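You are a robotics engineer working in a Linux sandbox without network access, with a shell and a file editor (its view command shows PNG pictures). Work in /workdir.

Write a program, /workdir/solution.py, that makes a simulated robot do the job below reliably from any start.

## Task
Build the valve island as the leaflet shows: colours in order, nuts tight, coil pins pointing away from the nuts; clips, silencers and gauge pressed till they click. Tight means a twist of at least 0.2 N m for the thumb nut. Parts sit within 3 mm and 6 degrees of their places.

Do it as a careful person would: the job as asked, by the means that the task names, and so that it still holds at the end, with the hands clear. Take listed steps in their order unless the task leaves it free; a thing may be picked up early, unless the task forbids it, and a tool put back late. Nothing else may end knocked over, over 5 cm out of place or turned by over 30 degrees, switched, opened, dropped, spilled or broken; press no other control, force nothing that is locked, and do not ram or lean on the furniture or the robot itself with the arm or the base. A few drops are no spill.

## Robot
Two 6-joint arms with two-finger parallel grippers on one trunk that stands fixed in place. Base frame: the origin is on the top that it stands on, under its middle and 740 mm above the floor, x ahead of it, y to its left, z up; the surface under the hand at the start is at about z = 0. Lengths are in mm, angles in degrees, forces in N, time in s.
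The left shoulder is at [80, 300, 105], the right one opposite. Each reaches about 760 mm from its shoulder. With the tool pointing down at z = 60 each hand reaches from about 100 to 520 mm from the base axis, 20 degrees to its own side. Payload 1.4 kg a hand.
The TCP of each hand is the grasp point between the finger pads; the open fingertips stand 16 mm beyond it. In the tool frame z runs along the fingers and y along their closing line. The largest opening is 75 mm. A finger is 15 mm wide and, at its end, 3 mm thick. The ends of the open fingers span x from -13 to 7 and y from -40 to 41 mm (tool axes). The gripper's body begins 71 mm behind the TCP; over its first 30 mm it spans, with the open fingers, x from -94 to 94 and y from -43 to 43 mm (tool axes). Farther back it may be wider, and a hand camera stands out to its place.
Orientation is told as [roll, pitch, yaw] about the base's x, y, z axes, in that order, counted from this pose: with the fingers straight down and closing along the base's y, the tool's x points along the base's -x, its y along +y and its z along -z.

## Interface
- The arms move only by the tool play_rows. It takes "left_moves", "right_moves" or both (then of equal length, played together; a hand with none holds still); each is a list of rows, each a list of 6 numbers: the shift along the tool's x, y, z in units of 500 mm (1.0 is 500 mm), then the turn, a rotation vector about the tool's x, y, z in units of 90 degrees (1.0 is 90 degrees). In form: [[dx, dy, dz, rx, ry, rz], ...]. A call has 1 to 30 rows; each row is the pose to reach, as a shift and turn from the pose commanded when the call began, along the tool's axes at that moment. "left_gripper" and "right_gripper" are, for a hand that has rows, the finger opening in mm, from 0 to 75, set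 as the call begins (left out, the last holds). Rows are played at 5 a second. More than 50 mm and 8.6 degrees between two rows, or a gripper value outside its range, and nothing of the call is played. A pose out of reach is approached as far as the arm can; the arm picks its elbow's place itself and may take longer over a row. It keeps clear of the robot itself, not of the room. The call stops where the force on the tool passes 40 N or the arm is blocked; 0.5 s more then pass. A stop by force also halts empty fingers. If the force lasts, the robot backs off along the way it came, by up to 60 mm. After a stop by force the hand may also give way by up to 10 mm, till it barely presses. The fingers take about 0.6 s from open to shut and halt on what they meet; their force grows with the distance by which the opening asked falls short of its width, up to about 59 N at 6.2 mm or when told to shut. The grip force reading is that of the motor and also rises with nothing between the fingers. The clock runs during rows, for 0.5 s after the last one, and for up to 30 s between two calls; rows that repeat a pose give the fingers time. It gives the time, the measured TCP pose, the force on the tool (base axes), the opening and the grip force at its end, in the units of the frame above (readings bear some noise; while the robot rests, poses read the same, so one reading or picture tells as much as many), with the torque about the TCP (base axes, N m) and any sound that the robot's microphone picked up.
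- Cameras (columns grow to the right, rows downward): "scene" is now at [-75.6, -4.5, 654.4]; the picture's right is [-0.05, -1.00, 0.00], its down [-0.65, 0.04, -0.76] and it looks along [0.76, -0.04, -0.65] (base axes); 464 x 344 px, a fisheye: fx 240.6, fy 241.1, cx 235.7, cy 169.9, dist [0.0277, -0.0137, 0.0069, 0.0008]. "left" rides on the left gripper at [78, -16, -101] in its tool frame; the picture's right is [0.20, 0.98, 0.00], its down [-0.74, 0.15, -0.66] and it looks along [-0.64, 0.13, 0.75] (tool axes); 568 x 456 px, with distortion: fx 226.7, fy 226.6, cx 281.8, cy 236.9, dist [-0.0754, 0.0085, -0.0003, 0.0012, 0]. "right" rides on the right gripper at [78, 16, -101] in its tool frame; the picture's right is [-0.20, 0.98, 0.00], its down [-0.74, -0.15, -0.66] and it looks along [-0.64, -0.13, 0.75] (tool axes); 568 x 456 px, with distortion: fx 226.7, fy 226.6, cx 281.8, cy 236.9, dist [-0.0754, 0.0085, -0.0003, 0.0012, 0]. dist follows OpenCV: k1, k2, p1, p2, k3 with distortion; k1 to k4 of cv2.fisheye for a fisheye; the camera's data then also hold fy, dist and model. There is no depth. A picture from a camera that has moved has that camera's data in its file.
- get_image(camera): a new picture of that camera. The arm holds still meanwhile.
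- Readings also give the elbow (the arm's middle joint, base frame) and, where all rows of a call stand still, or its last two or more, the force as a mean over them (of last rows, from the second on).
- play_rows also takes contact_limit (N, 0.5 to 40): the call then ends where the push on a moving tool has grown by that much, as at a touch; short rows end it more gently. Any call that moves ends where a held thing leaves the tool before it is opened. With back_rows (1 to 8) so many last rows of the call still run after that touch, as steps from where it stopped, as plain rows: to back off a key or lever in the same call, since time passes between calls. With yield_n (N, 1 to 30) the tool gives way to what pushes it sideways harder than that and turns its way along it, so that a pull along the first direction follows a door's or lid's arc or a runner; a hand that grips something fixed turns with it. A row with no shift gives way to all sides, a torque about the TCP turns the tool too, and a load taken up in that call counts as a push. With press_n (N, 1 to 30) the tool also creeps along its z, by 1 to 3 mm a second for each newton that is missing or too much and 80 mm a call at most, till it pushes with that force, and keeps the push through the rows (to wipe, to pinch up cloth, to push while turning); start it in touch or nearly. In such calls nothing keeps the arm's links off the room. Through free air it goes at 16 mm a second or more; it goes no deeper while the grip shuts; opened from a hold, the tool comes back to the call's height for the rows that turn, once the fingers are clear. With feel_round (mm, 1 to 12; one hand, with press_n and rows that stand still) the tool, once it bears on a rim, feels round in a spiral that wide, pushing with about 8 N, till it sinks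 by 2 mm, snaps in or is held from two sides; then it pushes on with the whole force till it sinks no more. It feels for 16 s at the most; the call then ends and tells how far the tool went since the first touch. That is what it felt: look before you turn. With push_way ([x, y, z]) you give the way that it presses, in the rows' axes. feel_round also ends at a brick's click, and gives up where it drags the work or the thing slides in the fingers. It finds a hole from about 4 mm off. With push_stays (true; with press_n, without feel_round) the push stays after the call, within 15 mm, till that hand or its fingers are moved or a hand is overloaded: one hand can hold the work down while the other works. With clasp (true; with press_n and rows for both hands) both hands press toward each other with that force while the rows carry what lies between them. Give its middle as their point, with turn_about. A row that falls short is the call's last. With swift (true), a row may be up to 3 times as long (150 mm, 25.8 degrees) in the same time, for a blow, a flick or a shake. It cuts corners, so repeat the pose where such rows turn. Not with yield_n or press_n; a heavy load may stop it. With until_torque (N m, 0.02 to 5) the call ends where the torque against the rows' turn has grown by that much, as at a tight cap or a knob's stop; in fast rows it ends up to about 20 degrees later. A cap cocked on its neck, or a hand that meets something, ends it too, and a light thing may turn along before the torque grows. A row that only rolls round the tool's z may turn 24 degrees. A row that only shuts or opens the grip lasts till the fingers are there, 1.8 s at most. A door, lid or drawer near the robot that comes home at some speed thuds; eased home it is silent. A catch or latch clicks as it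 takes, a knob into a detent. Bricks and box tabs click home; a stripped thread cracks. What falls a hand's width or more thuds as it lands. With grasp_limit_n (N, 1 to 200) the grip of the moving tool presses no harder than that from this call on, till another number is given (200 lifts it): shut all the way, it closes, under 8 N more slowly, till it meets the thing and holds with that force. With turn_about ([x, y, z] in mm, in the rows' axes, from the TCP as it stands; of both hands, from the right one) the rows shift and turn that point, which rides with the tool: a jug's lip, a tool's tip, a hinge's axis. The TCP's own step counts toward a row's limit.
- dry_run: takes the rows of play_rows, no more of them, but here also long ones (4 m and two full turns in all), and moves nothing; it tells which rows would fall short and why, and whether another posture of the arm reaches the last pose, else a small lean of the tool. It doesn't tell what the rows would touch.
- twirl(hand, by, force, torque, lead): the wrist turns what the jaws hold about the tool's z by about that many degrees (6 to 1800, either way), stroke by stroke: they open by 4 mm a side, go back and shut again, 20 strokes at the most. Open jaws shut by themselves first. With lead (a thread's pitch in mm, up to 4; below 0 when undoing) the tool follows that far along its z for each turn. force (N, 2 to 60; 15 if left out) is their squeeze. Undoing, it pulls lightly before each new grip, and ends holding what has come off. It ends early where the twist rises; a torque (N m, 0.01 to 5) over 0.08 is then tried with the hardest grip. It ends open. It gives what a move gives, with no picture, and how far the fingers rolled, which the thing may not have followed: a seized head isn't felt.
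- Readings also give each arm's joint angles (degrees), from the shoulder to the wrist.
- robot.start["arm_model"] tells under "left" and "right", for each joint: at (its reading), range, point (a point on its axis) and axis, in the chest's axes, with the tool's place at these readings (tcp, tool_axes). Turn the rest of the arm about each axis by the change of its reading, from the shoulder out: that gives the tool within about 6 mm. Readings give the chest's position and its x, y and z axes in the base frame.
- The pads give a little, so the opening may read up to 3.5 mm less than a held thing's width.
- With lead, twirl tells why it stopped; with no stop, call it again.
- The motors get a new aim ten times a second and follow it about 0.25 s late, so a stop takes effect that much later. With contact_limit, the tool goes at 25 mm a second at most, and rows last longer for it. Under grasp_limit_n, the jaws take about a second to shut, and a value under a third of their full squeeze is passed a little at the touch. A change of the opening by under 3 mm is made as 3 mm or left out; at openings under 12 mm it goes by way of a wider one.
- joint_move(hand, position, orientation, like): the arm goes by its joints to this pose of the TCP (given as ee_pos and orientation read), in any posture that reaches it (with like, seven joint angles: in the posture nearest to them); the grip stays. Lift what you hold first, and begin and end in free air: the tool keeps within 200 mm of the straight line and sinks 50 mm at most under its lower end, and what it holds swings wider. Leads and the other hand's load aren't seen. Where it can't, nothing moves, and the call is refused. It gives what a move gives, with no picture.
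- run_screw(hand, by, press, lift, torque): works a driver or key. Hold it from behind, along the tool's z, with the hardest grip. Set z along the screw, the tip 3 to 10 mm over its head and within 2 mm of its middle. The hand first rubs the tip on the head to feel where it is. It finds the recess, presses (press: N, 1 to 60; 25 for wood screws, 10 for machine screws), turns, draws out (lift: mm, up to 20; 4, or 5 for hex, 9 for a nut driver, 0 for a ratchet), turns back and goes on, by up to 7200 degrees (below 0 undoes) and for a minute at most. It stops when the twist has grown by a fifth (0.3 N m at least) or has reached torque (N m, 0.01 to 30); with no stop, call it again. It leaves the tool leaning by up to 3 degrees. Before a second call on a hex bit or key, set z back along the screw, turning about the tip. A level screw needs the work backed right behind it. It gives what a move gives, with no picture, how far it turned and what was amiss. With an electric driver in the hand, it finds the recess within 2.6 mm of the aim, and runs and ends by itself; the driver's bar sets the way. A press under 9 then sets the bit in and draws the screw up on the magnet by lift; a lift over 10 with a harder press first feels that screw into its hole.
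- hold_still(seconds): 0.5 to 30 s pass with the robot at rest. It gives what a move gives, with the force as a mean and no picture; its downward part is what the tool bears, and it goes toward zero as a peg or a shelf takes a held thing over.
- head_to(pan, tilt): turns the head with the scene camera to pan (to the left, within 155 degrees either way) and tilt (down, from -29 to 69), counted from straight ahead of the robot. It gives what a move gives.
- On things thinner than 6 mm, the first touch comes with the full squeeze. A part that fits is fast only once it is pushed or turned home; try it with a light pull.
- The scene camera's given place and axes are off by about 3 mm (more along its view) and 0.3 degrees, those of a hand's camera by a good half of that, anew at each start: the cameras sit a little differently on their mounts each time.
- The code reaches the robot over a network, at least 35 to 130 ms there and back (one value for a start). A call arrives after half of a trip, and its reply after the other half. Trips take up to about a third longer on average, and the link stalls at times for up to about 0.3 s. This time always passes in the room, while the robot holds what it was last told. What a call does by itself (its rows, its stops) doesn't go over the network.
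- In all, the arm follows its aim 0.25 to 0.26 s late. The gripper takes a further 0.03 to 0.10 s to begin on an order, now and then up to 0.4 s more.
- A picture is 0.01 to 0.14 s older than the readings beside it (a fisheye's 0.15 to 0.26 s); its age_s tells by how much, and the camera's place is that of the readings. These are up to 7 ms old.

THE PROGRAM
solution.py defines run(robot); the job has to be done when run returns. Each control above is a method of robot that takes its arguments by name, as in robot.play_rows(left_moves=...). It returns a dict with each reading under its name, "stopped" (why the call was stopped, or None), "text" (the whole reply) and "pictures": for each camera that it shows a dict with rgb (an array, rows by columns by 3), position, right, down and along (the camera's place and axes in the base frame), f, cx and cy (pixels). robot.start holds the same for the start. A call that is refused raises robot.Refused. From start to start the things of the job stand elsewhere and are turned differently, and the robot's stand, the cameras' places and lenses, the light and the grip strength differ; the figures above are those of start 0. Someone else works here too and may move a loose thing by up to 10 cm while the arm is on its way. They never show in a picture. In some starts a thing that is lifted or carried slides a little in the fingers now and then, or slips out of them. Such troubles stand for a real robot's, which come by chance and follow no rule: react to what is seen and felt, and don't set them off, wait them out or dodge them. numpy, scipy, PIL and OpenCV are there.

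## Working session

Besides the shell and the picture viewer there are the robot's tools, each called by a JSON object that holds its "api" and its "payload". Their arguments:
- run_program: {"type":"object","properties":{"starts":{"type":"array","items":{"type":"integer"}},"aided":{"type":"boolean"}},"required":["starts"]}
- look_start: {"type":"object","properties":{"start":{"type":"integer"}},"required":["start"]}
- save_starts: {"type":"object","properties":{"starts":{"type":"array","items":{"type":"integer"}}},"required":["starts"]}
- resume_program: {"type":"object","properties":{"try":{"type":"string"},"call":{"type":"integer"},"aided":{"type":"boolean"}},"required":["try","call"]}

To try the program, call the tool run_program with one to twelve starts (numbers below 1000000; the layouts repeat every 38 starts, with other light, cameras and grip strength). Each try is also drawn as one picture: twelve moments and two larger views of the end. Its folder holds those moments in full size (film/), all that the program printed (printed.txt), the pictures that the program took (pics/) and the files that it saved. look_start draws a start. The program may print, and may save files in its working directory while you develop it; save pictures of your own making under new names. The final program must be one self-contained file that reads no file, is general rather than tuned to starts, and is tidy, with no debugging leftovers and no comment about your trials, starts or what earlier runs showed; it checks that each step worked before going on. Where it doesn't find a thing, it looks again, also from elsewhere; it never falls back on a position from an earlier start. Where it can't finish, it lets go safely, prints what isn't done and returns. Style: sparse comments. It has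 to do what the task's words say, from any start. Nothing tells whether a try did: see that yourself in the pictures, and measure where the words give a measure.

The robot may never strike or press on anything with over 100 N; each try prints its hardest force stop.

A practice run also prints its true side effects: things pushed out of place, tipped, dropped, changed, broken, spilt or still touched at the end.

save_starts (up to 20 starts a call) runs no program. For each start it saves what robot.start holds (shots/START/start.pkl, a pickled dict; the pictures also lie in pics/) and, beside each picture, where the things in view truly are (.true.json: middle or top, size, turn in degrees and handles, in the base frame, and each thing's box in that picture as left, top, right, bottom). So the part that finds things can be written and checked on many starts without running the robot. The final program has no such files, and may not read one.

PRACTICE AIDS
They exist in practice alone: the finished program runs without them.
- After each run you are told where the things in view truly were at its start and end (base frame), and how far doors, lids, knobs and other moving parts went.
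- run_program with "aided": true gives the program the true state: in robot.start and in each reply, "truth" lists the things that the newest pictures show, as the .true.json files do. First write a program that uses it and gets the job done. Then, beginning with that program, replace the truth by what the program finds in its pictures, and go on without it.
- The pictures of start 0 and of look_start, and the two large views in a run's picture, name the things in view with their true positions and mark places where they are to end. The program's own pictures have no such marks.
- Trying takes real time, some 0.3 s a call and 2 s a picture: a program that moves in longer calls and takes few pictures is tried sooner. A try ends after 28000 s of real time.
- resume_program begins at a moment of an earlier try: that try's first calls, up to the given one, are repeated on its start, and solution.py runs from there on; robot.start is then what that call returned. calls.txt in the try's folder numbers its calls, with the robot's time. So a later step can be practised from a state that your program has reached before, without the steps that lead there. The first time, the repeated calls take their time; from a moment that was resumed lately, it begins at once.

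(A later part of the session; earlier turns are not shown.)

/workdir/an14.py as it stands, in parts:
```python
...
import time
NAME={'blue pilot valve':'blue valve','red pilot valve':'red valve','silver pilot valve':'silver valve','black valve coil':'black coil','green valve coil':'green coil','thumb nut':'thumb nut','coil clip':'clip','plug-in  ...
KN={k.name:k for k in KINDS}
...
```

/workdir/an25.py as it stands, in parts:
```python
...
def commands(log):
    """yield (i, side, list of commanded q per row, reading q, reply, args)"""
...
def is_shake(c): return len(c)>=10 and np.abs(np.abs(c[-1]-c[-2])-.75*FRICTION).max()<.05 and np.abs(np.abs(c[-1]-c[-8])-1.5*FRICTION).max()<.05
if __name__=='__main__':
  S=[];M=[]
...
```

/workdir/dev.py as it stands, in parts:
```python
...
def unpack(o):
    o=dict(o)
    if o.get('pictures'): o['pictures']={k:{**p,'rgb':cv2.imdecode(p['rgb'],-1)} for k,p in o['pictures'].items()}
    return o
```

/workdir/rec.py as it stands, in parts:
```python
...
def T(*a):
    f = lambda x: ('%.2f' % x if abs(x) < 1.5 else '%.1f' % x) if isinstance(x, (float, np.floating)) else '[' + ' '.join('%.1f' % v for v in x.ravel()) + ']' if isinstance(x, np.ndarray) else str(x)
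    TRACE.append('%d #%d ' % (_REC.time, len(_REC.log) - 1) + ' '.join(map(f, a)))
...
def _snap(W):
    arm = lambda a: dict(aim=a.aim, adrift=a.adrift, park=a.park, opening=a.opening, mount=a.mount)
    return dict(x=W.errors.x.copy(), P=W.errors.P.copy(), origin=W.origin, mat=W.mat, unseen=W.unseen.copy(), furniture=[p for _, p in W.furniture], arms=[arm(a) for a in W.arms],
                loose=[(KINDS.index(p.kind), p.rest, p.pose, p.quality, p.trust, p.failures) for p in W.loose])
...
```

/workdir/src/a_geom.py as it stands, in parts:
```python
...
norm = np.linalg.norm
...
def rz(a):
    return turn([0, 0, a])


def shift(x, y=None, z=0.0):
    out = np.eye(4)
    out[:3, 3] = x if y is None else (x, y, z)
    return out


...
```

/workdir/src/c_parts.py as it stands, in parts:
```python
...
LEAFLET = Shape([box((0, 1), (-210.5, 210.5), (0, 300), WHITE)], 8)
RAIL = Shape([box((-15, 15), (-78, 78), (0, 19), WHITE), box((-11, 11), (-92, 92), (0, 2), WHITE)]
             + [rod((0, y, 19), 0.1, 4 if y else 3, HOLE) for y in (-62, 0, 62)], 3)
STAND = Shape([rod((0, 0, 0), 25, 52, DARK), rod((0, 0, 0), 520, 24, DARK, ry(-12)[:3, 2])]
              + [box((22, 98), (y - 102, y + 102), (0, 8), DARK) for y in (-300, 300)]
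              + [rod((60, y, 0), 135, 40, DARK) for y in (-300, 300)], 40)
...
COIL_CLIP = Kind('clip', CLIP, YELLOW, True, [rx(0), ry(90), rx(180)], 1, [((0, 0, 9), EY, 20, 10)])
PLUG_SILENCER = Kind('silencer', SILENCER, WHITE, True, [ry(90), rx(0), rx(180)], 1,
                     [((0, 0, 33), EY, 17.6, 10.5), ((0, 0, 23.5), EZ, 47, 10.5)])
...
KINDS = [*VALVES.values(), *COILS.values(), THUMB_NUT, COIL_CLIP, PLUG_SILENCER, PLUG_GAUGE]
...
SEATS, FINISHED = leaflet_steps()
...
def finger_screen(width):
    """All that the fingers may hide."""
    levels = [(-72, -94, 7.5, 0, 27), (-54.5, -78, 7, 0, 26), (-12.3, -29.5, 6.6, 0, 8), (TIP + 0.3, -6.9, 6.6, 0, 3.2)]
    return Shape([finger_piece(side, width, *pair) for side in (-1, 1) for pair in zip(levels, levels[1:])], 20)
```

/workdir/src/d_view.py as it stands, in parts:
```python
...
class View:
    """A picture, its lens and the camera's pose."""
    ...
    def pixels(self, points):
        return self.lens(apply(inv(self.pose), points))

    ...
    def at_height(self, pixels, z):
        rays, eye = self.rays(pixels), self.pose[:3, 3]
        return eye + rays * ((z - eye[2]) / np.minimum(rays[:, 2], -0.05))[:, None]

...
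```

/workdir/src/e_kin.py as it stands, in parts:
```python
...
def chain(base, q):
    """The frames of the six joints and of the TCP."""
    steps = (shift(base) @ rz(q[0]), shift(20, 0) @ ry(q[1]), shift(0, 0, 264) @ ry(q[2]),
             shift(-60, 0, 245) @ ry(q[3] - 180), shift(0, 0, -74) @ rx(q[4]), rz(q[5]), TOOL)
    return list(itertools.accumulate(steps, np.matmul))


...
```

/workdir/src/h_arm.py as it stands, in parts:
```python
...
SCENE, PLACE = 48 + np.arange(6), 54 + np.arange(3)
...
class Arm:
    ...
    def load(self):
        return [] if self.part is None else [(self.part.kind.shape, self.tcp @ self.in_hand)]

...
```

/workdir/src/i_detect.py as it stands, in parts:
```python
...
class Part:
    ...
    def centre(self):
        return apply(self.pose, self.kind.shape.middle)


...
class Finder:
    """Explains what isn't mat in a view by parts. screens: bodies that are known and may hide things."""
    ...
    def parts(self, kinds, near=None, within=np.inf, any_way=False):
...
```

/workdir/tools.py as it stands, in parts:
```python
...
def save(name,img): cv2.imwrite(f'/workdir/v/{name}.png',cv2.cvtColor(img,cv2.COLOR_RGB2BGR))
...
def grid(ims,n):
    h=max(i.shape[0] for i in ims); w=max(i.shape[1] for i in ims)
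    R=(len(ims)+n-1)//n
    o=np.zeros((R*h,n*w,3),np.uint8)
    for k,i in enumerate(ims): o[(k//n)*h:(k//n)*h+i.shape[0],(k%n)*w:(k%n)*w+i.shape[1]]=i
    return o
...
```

```bash
cd /workdir && python - <<'EOF'
from an25 import *
import pickle
def show(st,idx):
    log,notes=pickle.load(open(f'runs/011_start{st}/log.pkl','rb'))
    C={i:(h,c,q) for i,h,c,q,o,a in commands(log)}
    for i in idx:
        n,k,o=log[i]
        t=[l[60:] for l in o.get('text','').splitlines() if 'out of reach' in l]
        if i in C:
            h,c,q=C[i]; T=chain(np.array([60,300. if h=='left' else -300.,105]),c[-1])[6]
            print(st,i,h,len(c)-1,'cmd',c[-1].round(0),'read-cmd',(q-c[-1]).round(1),T[:3,3].round(0),t)
        else: print(st,i,n,t)
show(0,[442,444,446,447,448,451,467,468,469,1107,1111])
show(1,range(108,119))
show(7,range(411,420))
EOF
grep -n -v "  m 0\.\|  on 0\." runs/011_start1/trace.txt | cut -c1-170 | sed -n 1,45p
```

```text
0 442 right 13 cmd [-25. -25. 127.  82.   9. -63.] read-cmd [ 0.1  0.7 -0.6 -1.3 -0.9  1.5] [ 202. -295.  122.] []
0 444 right 13 cmd [-43. -24. 140.  68.   6. -41.] read-cmd [ 5.7 -1.8 -3.1  4.3  0.2 -6.7] [ 170. -340.   57.] ["ow 3 (row 3: the arm would meet the robot's body; short by 18.0 mm and 1.0 degrees)"]
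0 446 right 17 cmd [-43. -20. 147.  57.   6. -41.] read-cmd [ 4.8 -2.1 -2.1  3.2 -0.5 -4.4] [ 169. -342.   19.] []
0 447 right 9 cmd [-44. -19. 148.  57.   6. -41.] read-cmd [ 4.7 -2.  -2.4  3.5 -0.5 -4.3] [ 168. -341.   15.] []
0 448 right 9 cmd [-44. -19. 149.  56.   6. -40.] read-cmd [ 4.5 -1.8 -2.3  3.4 -0.5 -4.4] [ 166. -340.   13.] []
0 451 right 3 cmd [-23. -22. 124.  82.   9. -62.] read-cmd [ 3.7  0.2 -2.3  0.3 -1.7 -2.6] [ 212. -296.  128.] []
0 467 right 3 cmd [-41. -20. 148.  58.   6. -43.] read-cmd [ 2.4 -1.2 -1.4  1.7 -0.5 -1.9] [ 170. -332.   18.] ["ow 1 (row 1: the arm would meet the robot's body; short by 5.0 mm and 0.0 degrees)"]
0 468 right 4 cmd [-39. -26. 138.  71.   6. -45.] read-cmd [ 3.2 -0.  -0.9  0.5  0.  -2.9] [ 175. -331.   70.] []
0 469 right 3 cmd [-23. -22. 124.  82.   9. -62.] read-cmd [ 3.2 -0.2 -1.5 -0.2 -1.7 -2.2] [ 211. -295.  129.] []
0 1107 right 16 cmd [-34.  50.  57.  44.  -3.  -7.] read-cmd [ 0.8  0.7 -1.8  2.3 -0.9 -0.1] [ 518. -609.   29.] []
0 1111 right 24 cmd [ 24.  -2. 103.  53. -10. -23.] read-cmd [-55.6  60.  -85.1  17.1   5.9  15.9] [ 366. -175.  149.] ["ow 2 (row 2: the arm can't take that pose from this posture; short by 5.0 mm and 0.0 degrees)"]
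1 108 right 15 cmd [-16. -11.  86.  70.   3.   0.] read-cmd [ 0.5  1.1 -1.4  1.6 -1.2 -1.4] [ 344. -373.  263.] []
1 109 left 30 cmd [ -76.  -32.  129.   86.   -3. -102.] read-cmd [ 0.7  0.5 -0.9 -0.9  0.1  0.4] [124. 186. 117.] []
1 110 left 1 cmd [ -77.  -32.  129.   86.   -3. -102.] read-cmd [ 0.3  0.4 -0.8 -1.1  0.1  0.8] [122. 186. 116.] []
1 111 get_image []
1 112 left 12 cmd [-81. -31. 141.  73. -12. -98.] read-cmd [ 1.5 -0.4 -4.3  5.5  3.4 -1.8] [ 90. 176.  60.] ["w 2 (row 2: the arm would meet the robot's body; short by 16.0 mm and 2.0 degrees)"]
1 113 get_image []
1 114 left 17 cmd [-82. -28. 148.  63. -12. -96.] read-cmd [  1.5  -1.6 -11.7  14.6   3.8  -1.1] [ 86. 174.  22.] ["w 2 (row 2: the arm would meet the robot's body; short by 5.0 mm and 0.0 degrees)"]
1 115 left 9 cmd [-82. -28. 149.  63. -13. -96.] read-cmd [  2.   -0.2 -12.5  15.8   2.1  -1.5] [ 83. 175.  18.] ["w 3 (row 3: the arm would meet the robot's body; short by 11.0 mm and 5.0 degrees)"]
1 116 left 9 cmd [-83. -28. 149.  62. -13. -95.] read-cmd [  2.3   1.3 -13.3  16.6   0.7  -2.2] [ 80. 175.  17.] ["w 3 (row 3: the arm would meet the robot's body; short by 7.0 mm and 3.0 degrees)"]
1 117 left 4 cmd [-82. -27. 137.  77. -13. -96.] read-cmd [ 1.5  1.8 -9.3  8.9  1.2 -1.4] [ 81. 179.  67.] ['w 2 (row 2: joint 4 at its end (1 is at the shoulder); short by 16.0 mm and 1.0 degrees)']
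1 118 left 3 cmd [-81. -25. 125.  89. -12. -98.] read-cmd [ 0.  -0.3  3.4 -2.7 -0.  -0.2] [ 88. 176. 118.] ['w 1 (row 1: joint 4 at its end (1 is at the shoulder); short by 24.0 mm and 1.0 degrees)']
7 411 left 3 cmd [-71.  36.  86.  77.  -1.  -1.] read-cmd [-0.1  0.1  0.5 -0.4 -0.2  0.1] [152.  18.  26.] []
7 412 left 4 cmd [-72.  33.  80.  85.  -1.  -1.] read-cmd [ 0.1  1.8  0.9 -1.4  0.  -0. ] [151.  18.  73.] []
7 413 left 24 cmd [ 46. -12.  83.  69.  -2.   0.] read-cmd [-116.8   20.4   21.6   17.3    0.9   -1.5] [273. 509. 288.] ['w 5 (row 5: joint 4 at its end (1 is at the shoulder); short by 6.0 mm and 0.0 degrees)']
7 414 head_to []
7 415 hold_still []
7 416 get_image []
7 417 left 21 cmd [-45.  15.  83.  70.  -3.  -0.] read-cmd [-25.8  -6.9  21.9  17.1   1.4  -1.3] [299.  45. 141.] ['w 1 (row 1: joint 4 at its end (1 is at the shoulder); short by 28.0 mm and 8.0 degrees)']
7 418 get_image []
7 419 left 12 cmd [-41.  21.  75.  77. -12. -66.] read-cmd [-30.1 -12.9  30.2   9.3  10.3  64.7] [347.  56. 141.] ['w 1 (row 1: joint 4 at its end (1 is at the shoulder); short by 36.0 mm and 8.0 degrees)']
1:103 #33 prepared [349.9 62.6] 21 weak []
2:103 #33 == 0 blue valve on station 1
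3:126 #36  inspect left blue valve [100.6 65.4] ['blue valve r0 0.97']
4:135 #40  grasp ok left lean -10 w 32.0 32.0 54.0  fit 0.90 [1.1 -1.3 0.7] off [-0.1 0.0 -1.2]
5:136 #41  enter left lean -10 48.0
9:152 #49   lowered [-0.2 0.5 -0.3]
11:154 #52 DONE blue valve on station 1 cpu 80
12:154 #52 == 1 silver valve on station 2
13:160 #55  inspect left silver valve [404.0 298.5] ['silver valve r0 0.94']
14:172 #59  grasp ok left lean -10 w 32.0 32.0 54.0  fit 0.84 [1.4 1.9 0.1] off [-0.9 0.0 -0.7]
15:174 #60  enter left lean -10 41.0
19:192 #69   lowered [0.0 -0.0 -0.8]
21:195 #72 DONE silver valve on station 2 cpu 86
22:195 #72 == 2 red valve on station 3
23:201 #75  inspect left red valve [184.0 426.6] ['red valve r0 0.96']
24:216 #79  grasp ok left lean -10 w 32.0 32.0 54.0  fit 0.92 [0.2 -0.3 -0.1] off [-0.9 0.0 -0.4]
25:231 #86  laid [125.0 50.0] 0
26:241 #89  inspect right red valve [125.0 50.0] ['red valve r0 0.97']
27:251 #93  grasp ok right lean -20 w 32.0 32.0 54.0  fit 0.90 [0.6 -1.2 1.5] off [0.1 0.0 -0.2]
28:253 #94  enter right lean -20 48.0
32:273 #104   lowered [0.7 0.0 -1.1]
34:275 #107 DONE red valve on station 3 cpu 99
35:275 #107 == 3 silver valve on station 4
36:288 #111  inspect left silver valve [89.6 170.5] ['silver valve r0 0.94']
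37:295 #118  grasp FAIL left lean -10 w 44.9 32.0 45.0  fit 0.84 [2.3 2.4 0.5] off 
38:297 #120  inspect left silver valve [85.9 167.8] ['silver valve r0 0.94']
39:304 #127  grasp FAIL left lean -10 w 44.9 32.0 45.0  fit 0.86 [3.0 -0.4 0.4] off 
40:307 #129  inspect left silver valve [85.8 168.4] ['silver valve r0 0.94']
41:315 #136  grasp FAIL left lean -10 w 44.9 32.0 45.0  fit 0.87 [2.3 -0.5 0.4] off 
42:317 #138  inspect left silver valve [86.4 168.5] ['silver valve r0 0.95']
43:325 #145  grasp FAIL left lean -10 w 44.9 32.0 45.0  fit 0.86 [0.6 -0.1 0.2] off 
44:327 #147  inspect left silver valve [86.2 168.5] ['silver valve r0 0.95']
45:339 #154  grasp FAIL left lean -10 w 44.9 32.0 45.0  fit 0.84 [0.6 0.3 0.7] off 
46:341 #156  inspect left silver valve [87.2 168.6] ['silver valve r0 0.95']
47:348 #163  grasp FAIL left lean -10 w 44.9 32.0 45.0  fit 0.90 [-0.0 0.0 -0.0] off 
48:350 #165  inspect left silver valve [88.8 169.3] ['silver valve r0 0.95']
49:357 #172  grasp FAIL left lean -10 w 44.9 32.0 45.0  fit 0.85 [0.9 0.4 0.2] off 
50:359 #174  inspect left silver valve [86.2 168.4] ['silver valve r0 0.95']
51:367 #181  grasp FAIL left lean -10 w 44.9 32.0 45.0  fit 0.85 [1.9 -0.4 0.7] off 
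52:370 #183  inspect left silver valve [86.1 168.6] ['silver valve r0 0.95']
53:385 #190  grasp FAIL left lean -10 w 44.9 32.0 45.0  fit 0.88 [1.3 1.1 0.5] off 
54:385 #190 TROUBLE no silver valve could be picked up fetch
55:385 #190  +recover 
56:392 #192  +relocate 
57:395 #195  +look_on silver valve
```

```bash
cd /workdir && grep -A200 "== 4 " runs/011_start4/trace.txt | cut -c1-200 | head -48; echo; grep -A300 "== 4 " runs/011_start7/trace.txt | cut -c1-200 | head -75
```

```text
306 #129 == 4 thumb nut on station 1
311 #132  inspect left thumb nut [425.2 430.9] ['thumb nut r0 0.94']
323 #136  grasp ok left lean 0 w 24.5 26 48  fit 0.91 [-2.8 2.1 -0.1] off [0.2 -0.0 1.0]
324 #137  enter left lean 0 42
329 #139   m 0.84 0.88 [-0.0 -0.1 33.4] was [0.7 -0.4 32.6] slid [0.1 0.9 -0.5]
333 #141   m 0.85 0.90 [0.5 0.1 18.9] was [0.6 0.2 18.9] slid [-0.1 0.0 0.6]
335 #143   m 0.84 0.90 [0.3 0.3 5.5] was [0.6 0.0 5.1] slid [0.0 0.0 -0.1]
335 #143   sweep [-127.9 116.1] 0.07
432 #174   rolls 2/2 4/1:0.15 4/1 3/0:0.08 2/-1 4/-1:0.10 3/-1 5/-1:0.13 2/-1 5/-0:0.09 1/-1 5/-1:0.11 3/-1 5/-1:0.12 2/-1 4/-1:0.13 4/-1 3/-1:0.30
432 #174   tight False 0.11 [(-0.1, -126.1), (0.17, -126.6), (0.3, -127.1), (0.28, -128.1), (0.35, -128.7), (0.25, -129.2), (0.18, -129.9), (0.19, -130.2)]
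449 #181 TROUBLE the thumb nut on station 1 is not in the fingers screw<fit
449 #181  +recover 
453 #182  +relocate 
455 #185  +look_on thumb nut
461 #187  on 0.85 [0.3 0.2 -0.5 0.1 0.8 0.0]
461 #187  +take_again thumb nut
477 #195  grasp ok left lean 0 w 24.8 26 48  fit 0.87 [0.5 0.0 -0.1] off [0.3 0.0 -0.2]
477 #196   m 0.84 0.89 [0.1 0.4 -0.2] was [1.1 0.4 -0.9] slid [-1.1 0.7 0.4]
477 #196   sweep [-126.8 117.2] 1.24
492 #203 TROUBLE the thumb nut on station 1 is not in the fingers screw<fit
492 #203  +recover 
495 #204  +relocate 
498 #207  +look_on thumb nut
504 #209  on 0.84 [0.3 0.1 -0.5 -0.1 0.8 0.0]
504 #209  +take_again thumb nut
519 #217  grasp ok left lean 0 w 24.8 26 48  fit 0.89 [0.7 0.6 0.3] off [-0.6 0.0 -0.7]
519 #218   m 0.84 0.90 [0.1 0.5 -0.2] was [1.1 0.3 0.1] slid [-1.0 0.2 0.6]
519 #218   sweep [-126.7 117.3] 1.30
535 #225 TROUBLE the thumb nut on station 1 is not in the fingers screw<fit
535 #225  +recover 
538 #226  +relocate 
540 #229  +look_on thumb nut
546 #231  on 0.85 [0.3 0.2 -0.4 -0.1 0.8 0.0]
546 #231  +take_again thumb nut
561 #239  grasp ok left lean 0 w 24.8 26 48  fit 0.89 [0.8 0.3 0.4] off [1.1 -0.0 0.3]
561 #240   m 0.84 0.88 [-0.1 0.3 0.1] was [1.7 -0.1 -0.1] slid [-1.6 0.4 0.6]
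561 #240   sweep [-126.7 117.3] 1.35
578 #247 TROUBLE the thumb nut on station 1 is not in the fingers screw<fit
578 #247  +recover 
581 #248  +relocate 
583 #251  +look_on thumb nut
589 #253  on 0.85 [0.4 0.1 -0.5 -0.0 0.9 0.0]
589 #253  +take_again thumb nut
602 #260  grasp ok left lean 0 w 24.8 26 48  fit 0.87 [0.6 0.8 -0.1] off [0.6 -0.0 1.7]
602 #261   m 0.83 0.88 [0.0 0.5 0.0] was [1.1 0.2 -0.8] slid [-1.3 0.9 0.8]
602 #261   sweep [-126.5 117.5] 1.5
618 #268 TROUBLE the thumb nut on station 1 is not in the fingers screw<fit
618 #268  +recover 

341 #130 == 4 thumb nut on station 1
349 #133  inspect left thumb nut [238.5 310.3] ['thumb nut r0 0.90']
359 #137  grasp ok left lean 0 w 24.8 26 48  fit 0.86 [2.5 0.4 -0.1] off [-0.6 0.0 0.2]
360 #138  enter left lean 0 42
363 #139   > heard: thud
363 #139   > stopped in row 9 (left hand): the held thing left the tool; the commanded pose is now the measured one
363 #139 TROUBLE stopped in row 9 (left hand): the held thing left the tool; the commanded pose is now the measured one heed<play<follow<travel<enter
363 #139  +recover 
373 #144  +relocate 
375 #147  +look_on thumb nut
381 #149  on 0.81 None
384 #151  on 0.77 None
390 #153  inspect left thumb nut [287.8 425.9] ['thumb nut r0 0.88']
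402 #158  grasp ok left lean 0 w 24.6 26 48  fit 0.78 [-0.7 -1.4 -0.3] off [1.6 -0.0 1.3]
404 #159   > stopped in row 4 (left hand): the held thing left the tool; the commanded pose is now the measured one
404 #159 TROUBLE stopped in row 4 (left hand): the held thing left the tool; the commanded pose is now the measured one heed<play<follow<rise<pick<take<fetch
404 #159  +recover 
412 #165  +relocate 
414 #168  +look_on thumb nut
420 #170  on 0.80 None
423 #172  on 0.78 None
429 #174  inspect left thumb nut [306.9 405.1] ['thumb nut r0 0.73']
439 #178  grasp ok left lean 0 w 24.8 26 48  fit 0.75 [1.1 -1.3 -3.4] off [0.3 0.0 -0.8]
440 #179  enter left lean 0 42
445 #181   m 0.82 0.64 [3.7 1.5 32.5] was [1.3 0.6 33.9] slid [1.1 -2.1 0.7]
449 #183   m 0.82 0.70 [0.8 1.0 14.1] was [0.1 0.8 14.7] slid [0.2 -0.4 -0.2]
456 #187   m 0.83 0.73 [1.1 -1.6 7.9] was [0.7 -2.0 7.5] slid [0.2 -0.4 0.3]
456 #187   sweep [-156.0 80.0] -0.02
472 #194 TROUBLE the thumb nut on station 1 is not in the fingers screw<fit
472 #194  +recover 
479 #195  +relocate 
481 #198  +look_on thumb nut
488 #200  on 0.80 None
492 #202  on 0.76 None
496 #204  inspect left thumb nut [317.3 161.0] ['thumb nut r0 0.93']
506 #208  grasp ok left lean 0 w 24.8 26 48  fit 0.85 [-1.4 -0.9 -1.6] off [0.6 -0.0 1.1]
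507 #209  enter left lean 0 42
509 #210   > stopped in row 5 (left hand): the held thing left the tool; the commanded pose is now the measured one
509 #210 TROUBLE stopped in row 5 (left hand): the held thing left the tool; the commanded pose is now the measured one heed<play<follow<travel<enter
509 #210  +recover 
519 #215  +relocate 
521 #218  +look_on thumb nut
528 #220  on 0.80 None
531 #222  on 0.77 None
536 #224  inspect left thumb nut [286.9 296.4] ['thumb nut r0 0.72']
545 #228  grasp ok left lean 0 w 24.6 26 48  fit 0.76 [0.6 -1.1 -3.4] off [-0.9 0.0 -1.4]
547 #229  enter left lean 0 42
551 #231   m 0.81 0.78 [2.2 3.9 29.7] was [0.3 3.1 31.2] slid [1.7 -1.4 -0.4]
555 #233   m 0.81 0.75 [0.3 -0.7 16.4] was [-0.1 -1.3 17.1] slid [-0.1 -0.2 0.7]
557 #235   m 0.81 0.77 [-1.6 0.1 8.3] was [-0.8 0.9 8.3] slid [0.3 -0.3 -0.3]
557 #235   sweep [-156.1 79.9] -0.11
571 #241 TROUBLE the thumb nut on station 1 is not in the fingers screw<fit
571 #241  +recover 
578 #242  +relocate 
580 #245  +look_on thumb nut
586 #247  on 0.80 None
589 #249  on 0.78 None
594 #251  inspect left thumb nut [424.4 301.9] ['thumb nut r0 0.91']
606 #256  grasp ok left lean 0 w 24.8 26 48  fit 0.83 [-0.3 -1.3 -0.7] off [-1.6 0.0 -1.1]
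607 #257  enter left lean 0 42
612 #259   m 0.80 0.85 [-0.4 -0.5 30.6] was [-0.4 -0.4 30.4] slid [0.1 0.4 0.3]
615 #261   m 0.81 0.86 [1.0 0.7 17.5] was [0.6 0.6 17.7] slid [0.1 -0.1 0.3]
620 #264   m 0.81 0.87 [0.8 0.1 5.2] was [0.1 -0.8 5.3] slid [0.2 -0.5 0.1]
620 #264   sweep [-159.8 80.2] 0.22
657 #276 TROUBLE the thumb nut on station 1 is not in the fingers screw<fit
657 #276  +recover 
664 #277  +relocate 
666 #280  +look_on thumb nut
673 #282  on 0.78 [0.7 -0.3 4.2 0.0 0.5 0.0]
673 #282  +take_again thumb nut
686 #288  grasp ok left lean 0 w 24.8 26 48  fit 0.75 [1.5 0.4 -0.1] off [-1.1 0.0 -1.0]
686 #289   m 0.83 0.86 [-0.2 -0.8 4.2] was [0.9 0.5 3.9] slid [0.6 0.6 1.9]
686 #289   sweep [-156.3 79.7] -120.3
747 #309   rolls 4/6 3/-2:0.11 3/-0 2/-0:0.10 4/-1 2/0:0.11 4/-0 4/0:0.13 2/0 5/0:0.10
747 #309   tight False 0.11 [(-0.12, -155.3), (0.14, -156.4), (0.13, -157.4), (0.12, -158.5), (0.18, -159.4)]
```

```bash
cd /workdir && python - <<'EOF'
from an25 import *
import pickle
def show(st,idx):
    log,notes=pickle.load(open(f'runs/011_start{st}/log.pkl','rb'))
    C={i:(h,c,q) for i,h,c,q,o,a in commands(log)}
    for i in idx:
        n,k,o=log[i]
        if n in('play_rows','joint_move'):
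            h='left' if 'left_moves' in k or k.get('hand')=='left' else 'right'
            print(st,i,n[:4],h,len(k.get(h+'_moves',[])),{a:b for a,b in k.items() if 'moves' not in a and a not in('position','orientation','like','hand')},o['time'],np.array(o[h+'_ee_pos']),np.array(o[h+'_orientation']),'w',o[h+'_width'],'gf',o[h+'_gripper_force'],'F',o[h+'_force'],'tq',o[h+'_wrist_torque'][2], [(np.array(t['centre']),t['tilt']) for t in o.get('truth',[]) if 'nut' in t['name']][:0])
show(7,[136,137,138,139,157,158,159,207,208,209,210])
show(4,range(166,182))
EOF
```

```text
7 136 play left 15 {} 357.8 [241.  303.2  20.2] [-1.5 -0.2 -1.8] w 47.8 gf 0.1 F [0.9, 0.9, -1.1] tq -0.02 []
7 137 play left 3 {'grasp_limit_n': 200, 'left_gripper': 0.0} 359.0 [241.1 303.1  20.1] [-1.5 -0.2 -1.8] w 24.8 gf 57.7 F [-0.3, 1.6, -0.6] tq -0.03 []
7 138 play left 4 {} 360.5 [242.2 303.2  56.8] [-1.5 -0.9 -1.8] w 24.8 gf 58.1 F [0.4, 1.2, -5.4] tq -0.05 []
7 139 play left 20 {} 363.6 [321.9 141.3 128.1] [-2.2  0.  -1.3] w 0.0 gf 44.5 F [-0.5, 1.1, -0.3] tq 0.03 []
7 157 play left 9 {} 401.1 [289.9 425.   19.1] [-1.5 -0.2 26.2] w 48.0 gf 0.0 F [0.8, 0.0, -0.1] tq -0.04 []
7 158 play left 3 {'grasp_limit_n': 200, 'left_gripper': 0.0} 402.4 [289.9 424.9  19.2] [-1.5 -0.2 26.2] w 24.6 gf 58.0 F [0.3, 1.6, 0.5] tq -0.02 []
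7 159 play left 4 {} 404.5 [292.5 426.5  54.7] [-1.5 -0.4 26.3] w 0.0 gf 44.3 F [0.0, -0.4, -0.5] tq -0.02 []
7 207 play left 15 {} 505.0 [325.8 154.2  18.6] [-1.5  0.6 -1.4] w 47.6 gf 0.0 F [1.3, -0.1, -1.3] tq -0.04 []
7 208 play left 3 {'grasp_limit_n': 200, 'left_gripper': 0.0} 506.2 [325.7 153.8  18.6] [-1.5  0.6 -1.4] w 24.8 gf 57.6 F [1.1, -0.2, -0.3] tq -0.03 []
7 209 play left 4 {} 507.7 [328.  152.7  51.4] [-1.6  0.5 -1.4] w 24.8 gf 57.7 F [-0.2, 1.4, -5.3] tq -0.02 []
7 210 play left 16 {} 509.6 [330.5 141.5 114.2] [-2.2 -0.5 -1.2] w 0.0 gf 44.9 F [6.0, -2.5, 2.9] tq 0.1 []
4 166 play left 20 {'swift': True, 'grasp_limit_n': 26, 'left_gripper': 0.0} 423.0 [323.  271.   87.5] [   2.9   -1.3 -125. ] w 25.2 gf 24.4 F [6.7, -2.8, 0.7] tq 0.3 []
4 167 play left 3 {'grasp_limit_n': 200, 'left_gripper': 0.0} 424.2 [323.5 270.7  87.4] [   2.9   -1.2 -126.1] w 24.5 gf 50.2 F [1.3, 0.2, 0.7] tq -0.1 []
4 168 play left 3 {} 425.4 [323.5 269.4  87.3] [   2.9   -1.2 -126.6] w 24.5 gf 49.9 F [0.5, 1.2, 0.2] tq 0.17 []
4 169 play left 3 {} 426.6 [323.6 269.3  87.3] [   2.8   -1.1 -127.1] w 24.5 gf 49.8 F [1.6, 1.4, -0.2] tq 0.3 []
4 170 play left 3 {} 427.9 [323.6 269.2  87.2] [   2.6   -1.1 -128.1] w 24.5 gf 50.3 F [-1.3, 2.4, 0.6] tq 0.28 []
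4 171 play left 3 {} 429.1 [323.7 269.   87.2] [   2.6   -1.  -128.7] w 24.5 gf 49.9 F [-0.7, 2.0, 0.1] tq 0.35 []
4 172 play left 3 {} 430.3 [323.6 268.8  87. ] [   2.5   -0.9 -129.2] w 24.5 gf 50.0 F [0.5, 4.3, 0.4] tq 0.25 []
4 173 play left 3 {} 431.5 [323.5 267.8  87. ] [   2.    -0.2 -129.9] w 24.8 gf 50.2 F [0.2, 6.4, -0.7] tq 0.18 []
4 174 play left 3 {} 432.7 [323.3 267.5  87. ] [   1.7    0.1 -130.2] w 24.8 gf 50.3 F [0.5, 7.1, 0.7] tq 0.19 []
4 175 play left 18 {'swift': True, 'left_gripper': 38.0} 437.0 [322.4 261.2 100.9] [ -2.    4.1 115.7] w 37.4 gf 0.1 F [4.3, 1.1, 6.1] tq -0.05 []
4 177 play left 9 {} 441.1 [323.6 263.  100.3] [ -1.3   4.  117.6] w 37.4 gf 0.0 F [-0.4, 0.4, 5.1] tq -0.03 []
4 178 play left 9 {} 443.6 [323.6 263.7 100.2] [ -1.3   4.4 117.5] w 37.4 gf 0.1 F [-2.3, -1.6, 5.6] tq 0.02 []
4 179 play left 15 {'swift': True, 'grasp_limit_n': 26, 'left_gripper': 0.0} 447.3 [323.5 268.3  95.5] [  0.3  -3.2 -30.4] w 0.0 gf 0.8 F [4.7, -4.2, 9.8] tq 0.13 []
4 180 play left 3 {'grasp_limit_n': 200, 'left_gripper': 38.0} 448.5 [329.5 277.5  97.2] [  4.   -3.2 -29.6] w 37.8 gf 0.1 F [-2.6, 3.7, 0.4] tq -0.1 []
4 181 play left 4 {} 449.9 [326.1 273.  145. ] [  4.4  -3.6 -28.4] w 38.2 gf 0.1 F [-0.6, 1.0, -4.0] tq -0.07 []
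```

```bash
cd /workdir && grep -A300 "^747 #309   tight" runs/011_start7/trace.txt | grep -v "+relocate\|+recover\|+look_on" | cut -c1-190 | head -70
```

```text
747 #309   tight False 0.11 [(-0.12, -155.3), (0.14, -156.4), (0.13, -157.4), (0.12, -158.5), (0.18, -159.4)]
764 #317   rolls 4/2 3/1:0.11
764 #317   tight False 0.11 [(-0.09, -70.2), (0.15, -71.7), (0.13, -73.0), (0.14, -74.0), (0.13, -75.2)]
779 #325   rolls 3/2 3/1:0.11
779 #325   tight False 0.11 [(-0.07, -70.1), (0.13, -71.4), (0.11, -72.7), (0.14, -73.9), (0.14, -75.1)]
795 #333   rolls 3/1 1/-0:0.15
795 #333   tight False 0.11 [(-0.08, -70.3), (0.16, -71.5), (0.13, -72.7), (0.16, -73.9), (0.16, -75.0)]
821 #349   rolls 3/-0 1/1:0.28
821 #349   tight True 0.11 [(-0.14, -69.3), (0.27, -69.8), (0.39, -70.3), (0.43, -71.3), (0.41, -72.3), (0.38, -73.4), (0.38, -74.6), (0.4, -75.9), (0.37, -77.1), (0.38, -78.0), (0.4, -78.9)
824 #352  on 0.78 [0.3 0.0 1.1 -1.2 0.0 0.0]
824 #352 DONE thumb nut on station 1 cpu 154
824 #352 == 5 thumb nut on station 2
827 #354  inspect left thumb nut [358.4 128.6] ['thumb nut r0 0.64']
835 #356  grasp FAIL left lean 0 w 47.6 26 48  fit 0.00 [0.0 0.0 0.0] off 
844 #359  inspect left thumb nut [245.6 78.4] ['thumb nut r0 0.67']
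854 #363  grasp ok left lean 0 w 24.6 26 48  fit 0.72 [1.1 -0.8 -2.2] off [1.1 0.0 -0.6]
856 #364  enter left lean 0 42
862 #366   m 0.78 0.74 [0.2 -0.5 24.0] was [0.3 -0.7 29.9] slid [1.1 -5.7 -0.2]
865 #368   m 0.77 0.74 [0.7 1.3 14.2] was [0.5 1.0 14.9] slid [0.1 -0.3 0.4]
872 #372   m 0.79 0.77 [-1.2 0.7 8.2] was [-0.4 1.6 8.8] slid [0.1 -0.5 0.3]
872 #372   sweep [-164.4 71.6] -0.44
884 #377 TROUBLE the thumb nut on station 2 is not in the fingers screw<fit
900 #383  on 0.77 None
903 #385  on 0.78 None
908 #387  inspect left thumb nut [316.5 196.4] ['thumb nut r0 0.66']
912 #389  grasp FAIL left lean 0 w 48.0 26 48  fit 0.45 [-0.6 -2.3 -1.1] off 
914 #391  inspect left thumb nut [318.1 196.3] ['thumb nut r1 0.86']
917 #393  inspect left thumb nut [313.8 198.0] ['thumb nut r0 0.69']
921 #395  grasp FAIL left lean 0 w 48.0 26 48  fit 0.45 [-0.3 -1.9 -1.1] off 
923 #397  inspect left thumb nut [317.6 195.7] ['thumb nut r0 0.57']
931 #401  grasp ok left lean 0 w 25.4 26 48  fit 0.50 [1.8 -0.4 -0.7] off [0.9 -0.0 -0.1]
933 #402  enter left lean 0 42
937 #404   m 0.78 0.52 [2.4 1.2 31.2] was [-1.0 0.9 29.2] slid [-4.8 2.4 22.6]
937 #404 TROUBLE the thumb nut has slid in the fingers check_grip<enter
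941 #406  +put_away left
956 #412  laid [149.1 28.0] 0
964 #418  on 0.78 None
965 #420  on 0.79 None
966 #422  inspect left thumb nut [149.0 28.4] ['thumb nut r0 0.61', 'thumb nut r0 0.69']
977 #429  grasp FAIL left lean 0 w 48.0 26 48  fit 0.54 [0.9 -0.7 -0.3] off 
993 #436  grasp FAIL left lean 0 w 48.0 26 48  fit 0.73 [2.6 1.5 -1.5] off 
995 #438  inspect left thumb nut [156.3 25.5] ['thumb nut r0 0.68', 'thumb nut r0 0.69']
1011 #445  grasp FAIL left lean 0 w 48.0 26 48  fit 0.75 [2.6 -2.9 -1.4] off 
1013 #446   > stopped in row 3 (left hand): the force on the tool passed its limit at 40 N (the readings are from after the 
1013 #446 TROUBLE stopped in row 3 (left hand): the force on the tool passed its limit at 40 N (the readings are from after the stop); the commanded pose is now the measured one heed<play<fo
1029 #454  on 0.78 None
1033 #456  on 0.80 None
1046 #461  grasp ok left lean 0 w 26.2 26 48  fit 0.54 [0.5 -1.8 0.4] off [-1.5 -0.0 0.7]
1047 #462  enter left lean 0 42
1053 #464   m 0.77 0.51 [-3.2 1.3 33.5] was [-0.4 0.5 31.1] slid [0.7 2.1 -13.1]
1058 #466   m 0.78 0.54 [10.4 -0.4 14.7] was [-1.3 -0.2 16.0] slid [-6.2 -1.3 48.1]
1058 #466 TROUBLE a pose is out of reach play<settle<enter
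1063 #468  +put_away left
1078 #474  laid [321.1 169.7] 0
1091 #480  on 0.78 None
1094 #482  on 0.78 None
1099 #484  inspect left thumb nut [321.1 169.7] ['thumb nut r0 0.72']
1108 #488  grasp ok left lean 0 w 24.6 26 48  fit 0.75 [0.2 -0.9 -2.2] off [-0.5 0.0 -1.0]
1110 #489  enter left lean 0 42
1114 #491   m 0.79 0.75 [0.8 -0.2 29.1] was [0.5 -0.3 31.9] slid [0.5 -2.5 -0.4]
1118 #493   m 0.78 0.76 [-0.2 1.0 14.3] was [-1.1 0.6 15.2] slid [0.4 -0.5 -0.1]
1125 #497   m 0.78 0.72 [-1.9 2.0 8.3] was [-2.2 1.4 9.0] slid [-0.0 0.0 0.0]
1125 #497   sweep [-163.9 72.1] 0.11
1137 #502 TROUBLE the thumb nut on station 2 is not in the fingers screw<fit
1153 #508  on 0.77 None
1157 #510  on 0.79 None
1160 #512  inspect left thumb nut [158.9 -6.7] ['thumb nut r0 0.75']
1171 #516  grasp ok left lean 0 w 24.8 26 48  fit 0.82 [-0.4 -0.2 -1.2] off [-0.6 0.0 0.1]
1173 #517  enter left lean 0 42
1178 #519   m 0.79 0.69 [1.6 -0.6 31.8] was [0.8 -1.1 33.2] slid [0.6 -1.3 -0.1]
```

```bash
cd /workdir && sed -n 60,100p dev.py; cat src/b_shape.py | head -60; python - <<'EOF'
from dev import *
import pickle
log,notes=pickle.load(open('runs/011_start7/log.pkl','rb'))
P={n[0]-1:n for n in notes if n[1]=='pic'}
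ims=[]
for i in (133,174,176,224,354,359,387,391,397,422,484,512):
    o=log[i][2]; p=dict(o['pictures']['left']); p['rgb']=cv2.imdecode(p['rgb'],1); v=View(p); v.pose=P[i][3]
    ts=[t for t in o['truth'] if 'nut' in t['name']]
    px=[v.pixels(np.array(t['centre'],float)) for t in ts]; k=int(np.argmin([norm(x-(282,200)) for x in px])); c=px[k].astype(int)
    print(i,ts[k]['centre'],ts[k]['tilt'],ts[k]['size'],c)
    im=v.rgb.astype(np.uint8)[max(c[1]-30,0):c[1]+30,max(c[0]-30,0):c[0]+30][::-1,::-1]
    ims.append(cv2.resize(im,(240,240),interpolation=cv2.INTER_CUBIC))
save('a',grid(ims,6))
EOF
```

```text
            rows.append((J,off,tr*e.weight*(keep(e) if keep else 1)))
        J,off,w0=[np.concatenate(x) for x in zip(*rows)]
        pr=np.array([1/sig(k)**2 for k in names]); dr=np.array([par[k]-p0[k] for k in names]); st=np.zeros(len(names))
        for width in np.linspace(reach,max(reach/3,.7),6):
            w=w0/(1+((off-J@st)/width)**2)**2/.25
            H=J.T@(w[:,None]*J)+np.diag(pr); st=np.linalg.solve(H,J.T@(w*off)-pr*dr)
        for j,k in enumerate(names): par[k]+=st[j]
    sd=np.sqrt(np.diag(np.linalg.inv(H)))
    if show: print('  '.join(f'{k}={par[k]:.2f}({sd[j]:.2f})' for j,k in enumerate(names) if k[0]!='_'),'| med',np.median(np.abs(off-J@st)[w0>.3]).round(2))
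    return par
def getlog(run):
    d=sorted(glob.glob(f'/workdir/runs/{run:03d}_*'))[0] if isinstance(run,int) else run
    log,notes=pickle.load(open(d+'/log.pkl','rb')); return log,notes
def unpack(o):
    o=dict(o)
    if o.get('pictures'): o['pictures']={k:{**p,'rgb':cv2.imdecode(p['rgb'],-1)} for k,p in o['pictures'].items()}
    return o
# ---------------------------------------------------------------- solids

MAT, STEEL, DARK, RED, BLUE, GREEN, YELLOW, BRASS, WHITE, MIRROR, HOLE = range(11)
PAINT = np.array([(110, 160, 125), (195, 195, 190), (45, 45, 45), (195, 50, 45), (45, 100, 190), (30, 120, 62),
                  (225, 175, 25), (165, 130, 45), (225, 222, 212), (125, 140, 125), (15, 15, 15)], float)
FACES = [(0, 2, 6, 4), (1, 5, 7, 3), (0, 4, 5, 1), (2, 3, 7, 6), (0, 1, 3, 2), (4, 6, 7, 5)]


def block(corners, paint, side=None, lines=True):
    return dict(corners=np.array(corners, float), paint=paint, side=paint if side is None else side, lines=lines)


def box(x, y, z, paint, side=None, lines=True):
    return block(list(itertools.product(x, y, z)), paint, side, lines)


def rod(foot, length, radius, paint, axis=EZ, lines=True):
    return dict(foot=np.array(foot, float), length=length, radius=radius, axis=np.array(axis, float), paint=paint,
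                lines=lines)


def placed(T, s):
    if 'corners' in s:
        return dict(s, corners=apply(T, s['corners']))
    return dict(s, foot=apply(T, s['foot']), axis=T[:3, :3] @ s['axis'])


class Shape:
    """Blocks and rods; very thin ones stand for labels and holes."""

    def __init__(self, solids, spacing=2.5):
        self.solids, self.spacing = solids, spacing
        self.blocks = [s for s in solids if 'corners' in s]
        self.rods = [s for s in solids if 'foot' in s]
        rims = [self._block_edges(s) for s in self.blocks] + [self._rod_edges(s) for s in self.rods]
        self.rims = np.concatenate([r for r, s in zip(rims, self.blocks + self.rods) if s['lines']] or rims)
        for s, rim in zip(self.blocks + self.rods, rims):
            s['spots'] = rim[:, 0]
        spots = np.concatenate(rims)[:, 0]
        self.low, self.high = spots.min(0), spots.max(0)
        self.middle = (self.low + self.high) / 2
        self.radius = norm(spots - self.middle, axis=1).max()

    def _steps(self, length, least=1):
        n = max(least, int(length / self.spacing + 0.437))
        return (np.arange(n) + 0.5) / n

    def _block_edges(self, s):
        c = s['corners']
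        normals = unit(np.array([np.cross(c[f[2]] - c[f[0]], c[f[3]] - c[f[1]]) for f in FACES]))
        centres = c[np.array(FACES)].mean(1)
        normals *= np.sign(((centres - c.mean(0)) * normals).sum(1))[:, None]
        s['normals'], s['offsets'] = normals, (centres * normals).sum(1)
        depth = s['offsets'] - normals @ c.mean(0)
        flat = [k for k in range(6) if depth[k] < 0.2]
        outer = max(flat, key=lambda k: s['offsets'][k] if k > 1 else k) if flat else None
        out = []
        for i, j in itertools.combinations(range(6), 2):
            ends = sorted(set(FACES[i]) & set(FACES[j]))
            if len(ends) == 2 and (outer is None or outer in (i, j)):
133 [240.0, 306.0, 9.0] 0 [26.0, 26.0, 18.0] [270 206]
174 [319.0, 405.0, 9.0] 180 [26.0, 26.0, 18.0] [263 210]
176 [319.0, 405.0, 9.0] 180 [26.0, 26.0, 18.0] [270 195]
224 [294.0, 296.0, 9.0] 180 [26.0, 26.0, 18.0] [268 206]
354 [357.0, 129.0, 13.0] 90 [26.0, 26.0, 18.0] [271 200]
359 [248.0, 72.0, 9.0] 180 [26.0, 26.0, 18.0] [274 208]
387 [319.0, 193.0, 13.0] 90 [26.0, 26.0, 18.0] [267 202]
391 [319.0, 193.0, 13.0] 90 [26.0, 26.0, 18.0] [271 201]
397 [319.0, 193.0, 13.0] 90 [26.0, 26.0, 18.0] [271 206]
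422 [162.0, 28.0, 13.0] 90 [26.0, 26.0, 18.0] [272 288]
484 [330.0, 168.0, 9.0] 180 [26.0, 26.0, 18.0] [270 207]
512 [164.0, -10.0, 9.0] 180 [26.0, 26.0, 18.0] [273 207]
```

View /workdir/v/a.png

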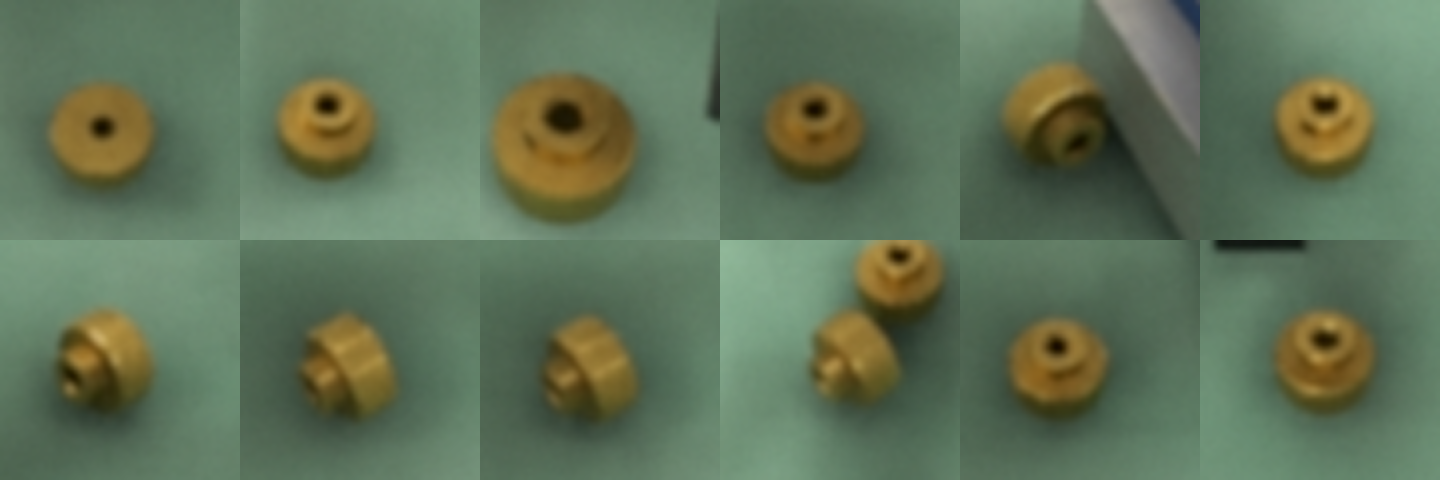

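```bash
cd /workdir && cat > an31.py <<'EOF'
"""rest discrimination on logged hand pictures"""
from dev import *
import pickle,sys,time
def views(run):
    log,notes=pickle.load(open(run+'/log.pkl','rb')); snap=None
    for n in notes:
        if n[1]=='seat': k,snap=n[2],n[3]
        if n[1]=='pic' and snap is not None:
            i=n[0]-1; o=unpack(log[i][2]); v=View(o['pictures'][n[2]]); v.pose=n[3]; v.blind[322:]=1
            x=snap['x']; M=snap['origin']@shift(*x[PLACE[:2]])@rz(x[PLACE[2]])
            screens=[(SEATS[k].island,M),(STAND,np.eye(4)),*zip((LEAFLET,RAIL),snap['furniture']),(finger_screen(round(n[5])),n[4])]
            yield i,v,o,screens,snap,n,k
NAMES={'thumb nut':'thumb nut','clip':'coil clip','silencer':'plug-in silencer','gauge':'pressure gauge'}
def tname(kind):
    return NAMES.get(kind.name) or kind.name.replace(' valve',' pilot valve').replace(' coil',' valve coil')
if __name__=='__main__':
    want=set(map(int,sys.argv[2:]))
    for i,v,o,screens,snap,n,k in views(sys.argv[1]):
        if i not in want: continue
        target=v.at_height(np.array([[272,206.]]),10)[0]; t0=time.time()
        F=Finder(v,screens,snap['mat'],460); J=[]
        f=F.judge
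        def judge(*a):
            w,p=f(*a); J.append((w,p)); return w,p
        F.judge=judge
        found=F.parts(KINDS,target,40,True); s=''
        for p in found:
            ts=[t for t in o['truth'] if norm(np.array(t['centre'][:2])-p.centre[:2])<20]
            if norm(p.centre-target)<70:
                best={}
                for w,q in J:
                    if norm(q.centre-p.centre)<15 and w>best.get((q.kind.name,q.rest),(0,))[0]: best[q.kind.name,q.rest]=(w,q.quality)
                s+=f' | {p.kind.name} r{p.rest} true {[(t["name"][-4:],t["tilt"]) for t in ts]} '+' '.join(f'{a[-3:]}{b}:{w:.0f}/{q:.2f}' for (a,b),(w,q) in best.items())
        print(i,'%.1fs'%(time.time()-t0),s)
EOF
python an31.py runs/011_start7 133 153 174 176 204 224 251 354 359 387 391 393 397 422 438 484 512
```

```text
133 0.3s  | thumb nut r0 true [(' nut', 0)] nut0:138/0.90 lip0:31/0.31 nut2:119/0.78 nut1:94/0.69 lip2:29/0.28
153 0.3s  | thumb nut r0 true [(' nut', 0)] nut0:135/0.88 lip0:17/0.16 nut2:115/0.75 nut1:104/0.69 lip2:16/0.14
174 0.3s  | thumb nut r0 true [(' nut', 180)] nut0:113/0.73 lip0:38/0.36 nut2:125/0.87 nut1:106/0.70 lip2:36/0.35
176 0.3s  | thumb nut r0 true [(' nut', 180)] nut0:112/0.76 lip0:39/0.39 nut2:120/0.86 nut1:88/0.60 lip2:39/0.41
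204 0.3s  | thumb nut r0 true [(' nut', 0)] nut0:141/0.93 lip0:29/0.25 nut2:113/0.78 nut1:104/0.69 lip2:27/0.23
224 0.3s  | thumb nut r2 true [(' nut', 180)] nut0:114/0.72 lip0:40/0.39 nut2:126/0.88 nut1:108/0.71 lip1:42/0.41
251 0.3s  | thumb nut r0 true [(' nut', 0)] nut0:141/0.91 lip0:32/0.28 nut2:117/0.77 nut1:104/0.67 lip1:33/0.31
354 1.2s  | thumb nut r1 true [(' nut', 90)] nut0:84/0.64 lip0:23/0.23 nut1:99/0.78 nut2:80/0.65 lip1:27/0.24 uge1:1/0.01
359 0.4s  | thumb nut r2 true [(' nut', 180)] nut0:107/0.67 lip0:36/0.34 nut2:120/0.86 nut1:107/0.72 lip2:36/0.34
387 0.2s  | thumb nut r1 true [(' nut', 90)] nut0:97/0.66 lip0:32/0.34 nut1:111/0.71 nut2:96/0.69 lip1:36/0.35
391 0.4s  | thumb nut r1 true [(' nut', 90)] nut0:89/0.54 lip0:33/0.31 nut1:112/0.86 nut2:91/0.57 lip1:33/0.32
393 0.3s  | thumb nut r1 true [(' nut', 90)] nut0:104/0.69 lip0:30/0.30 nut1:118/0.82 nut2:97/0.70 lip1:33/0.30
397 0.2s  | thumb nut r1 true [(' nut', 90)] nut0:93/0.57 lip0:37/0.36 nut1:108/0.82 nut2:91/0.60 lip1:35/0.33
422 0.1s 
438 0.5s  | thumb nut r0 true [(' nut', 90)] nut0:115/0.68 lip0:38/0.33 nut1:114/0.71 nut2:107/0.66 lip1:37/0.32 | thumb nut r0 true [(' nut', 180)] nut0:88/0.69 lip0:35/0.36 nut1:91/0.71 nut2:95/0.79 lip1:41/0.40
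484 0.2s  | thumb nut r2 true [(' nut', 180)] nut0:111/0.72 lip0:44/0.42 nut2:124/0.87 nut1:104/0.70 lip2:43/0.40
512 1.4s  | thumb nut r0 true [(' nut', 180)] nut0:118/0.75 lip0:40/0.39 nut2:128/0.89 nut1:113/0.77 lip1:43/0.42
```

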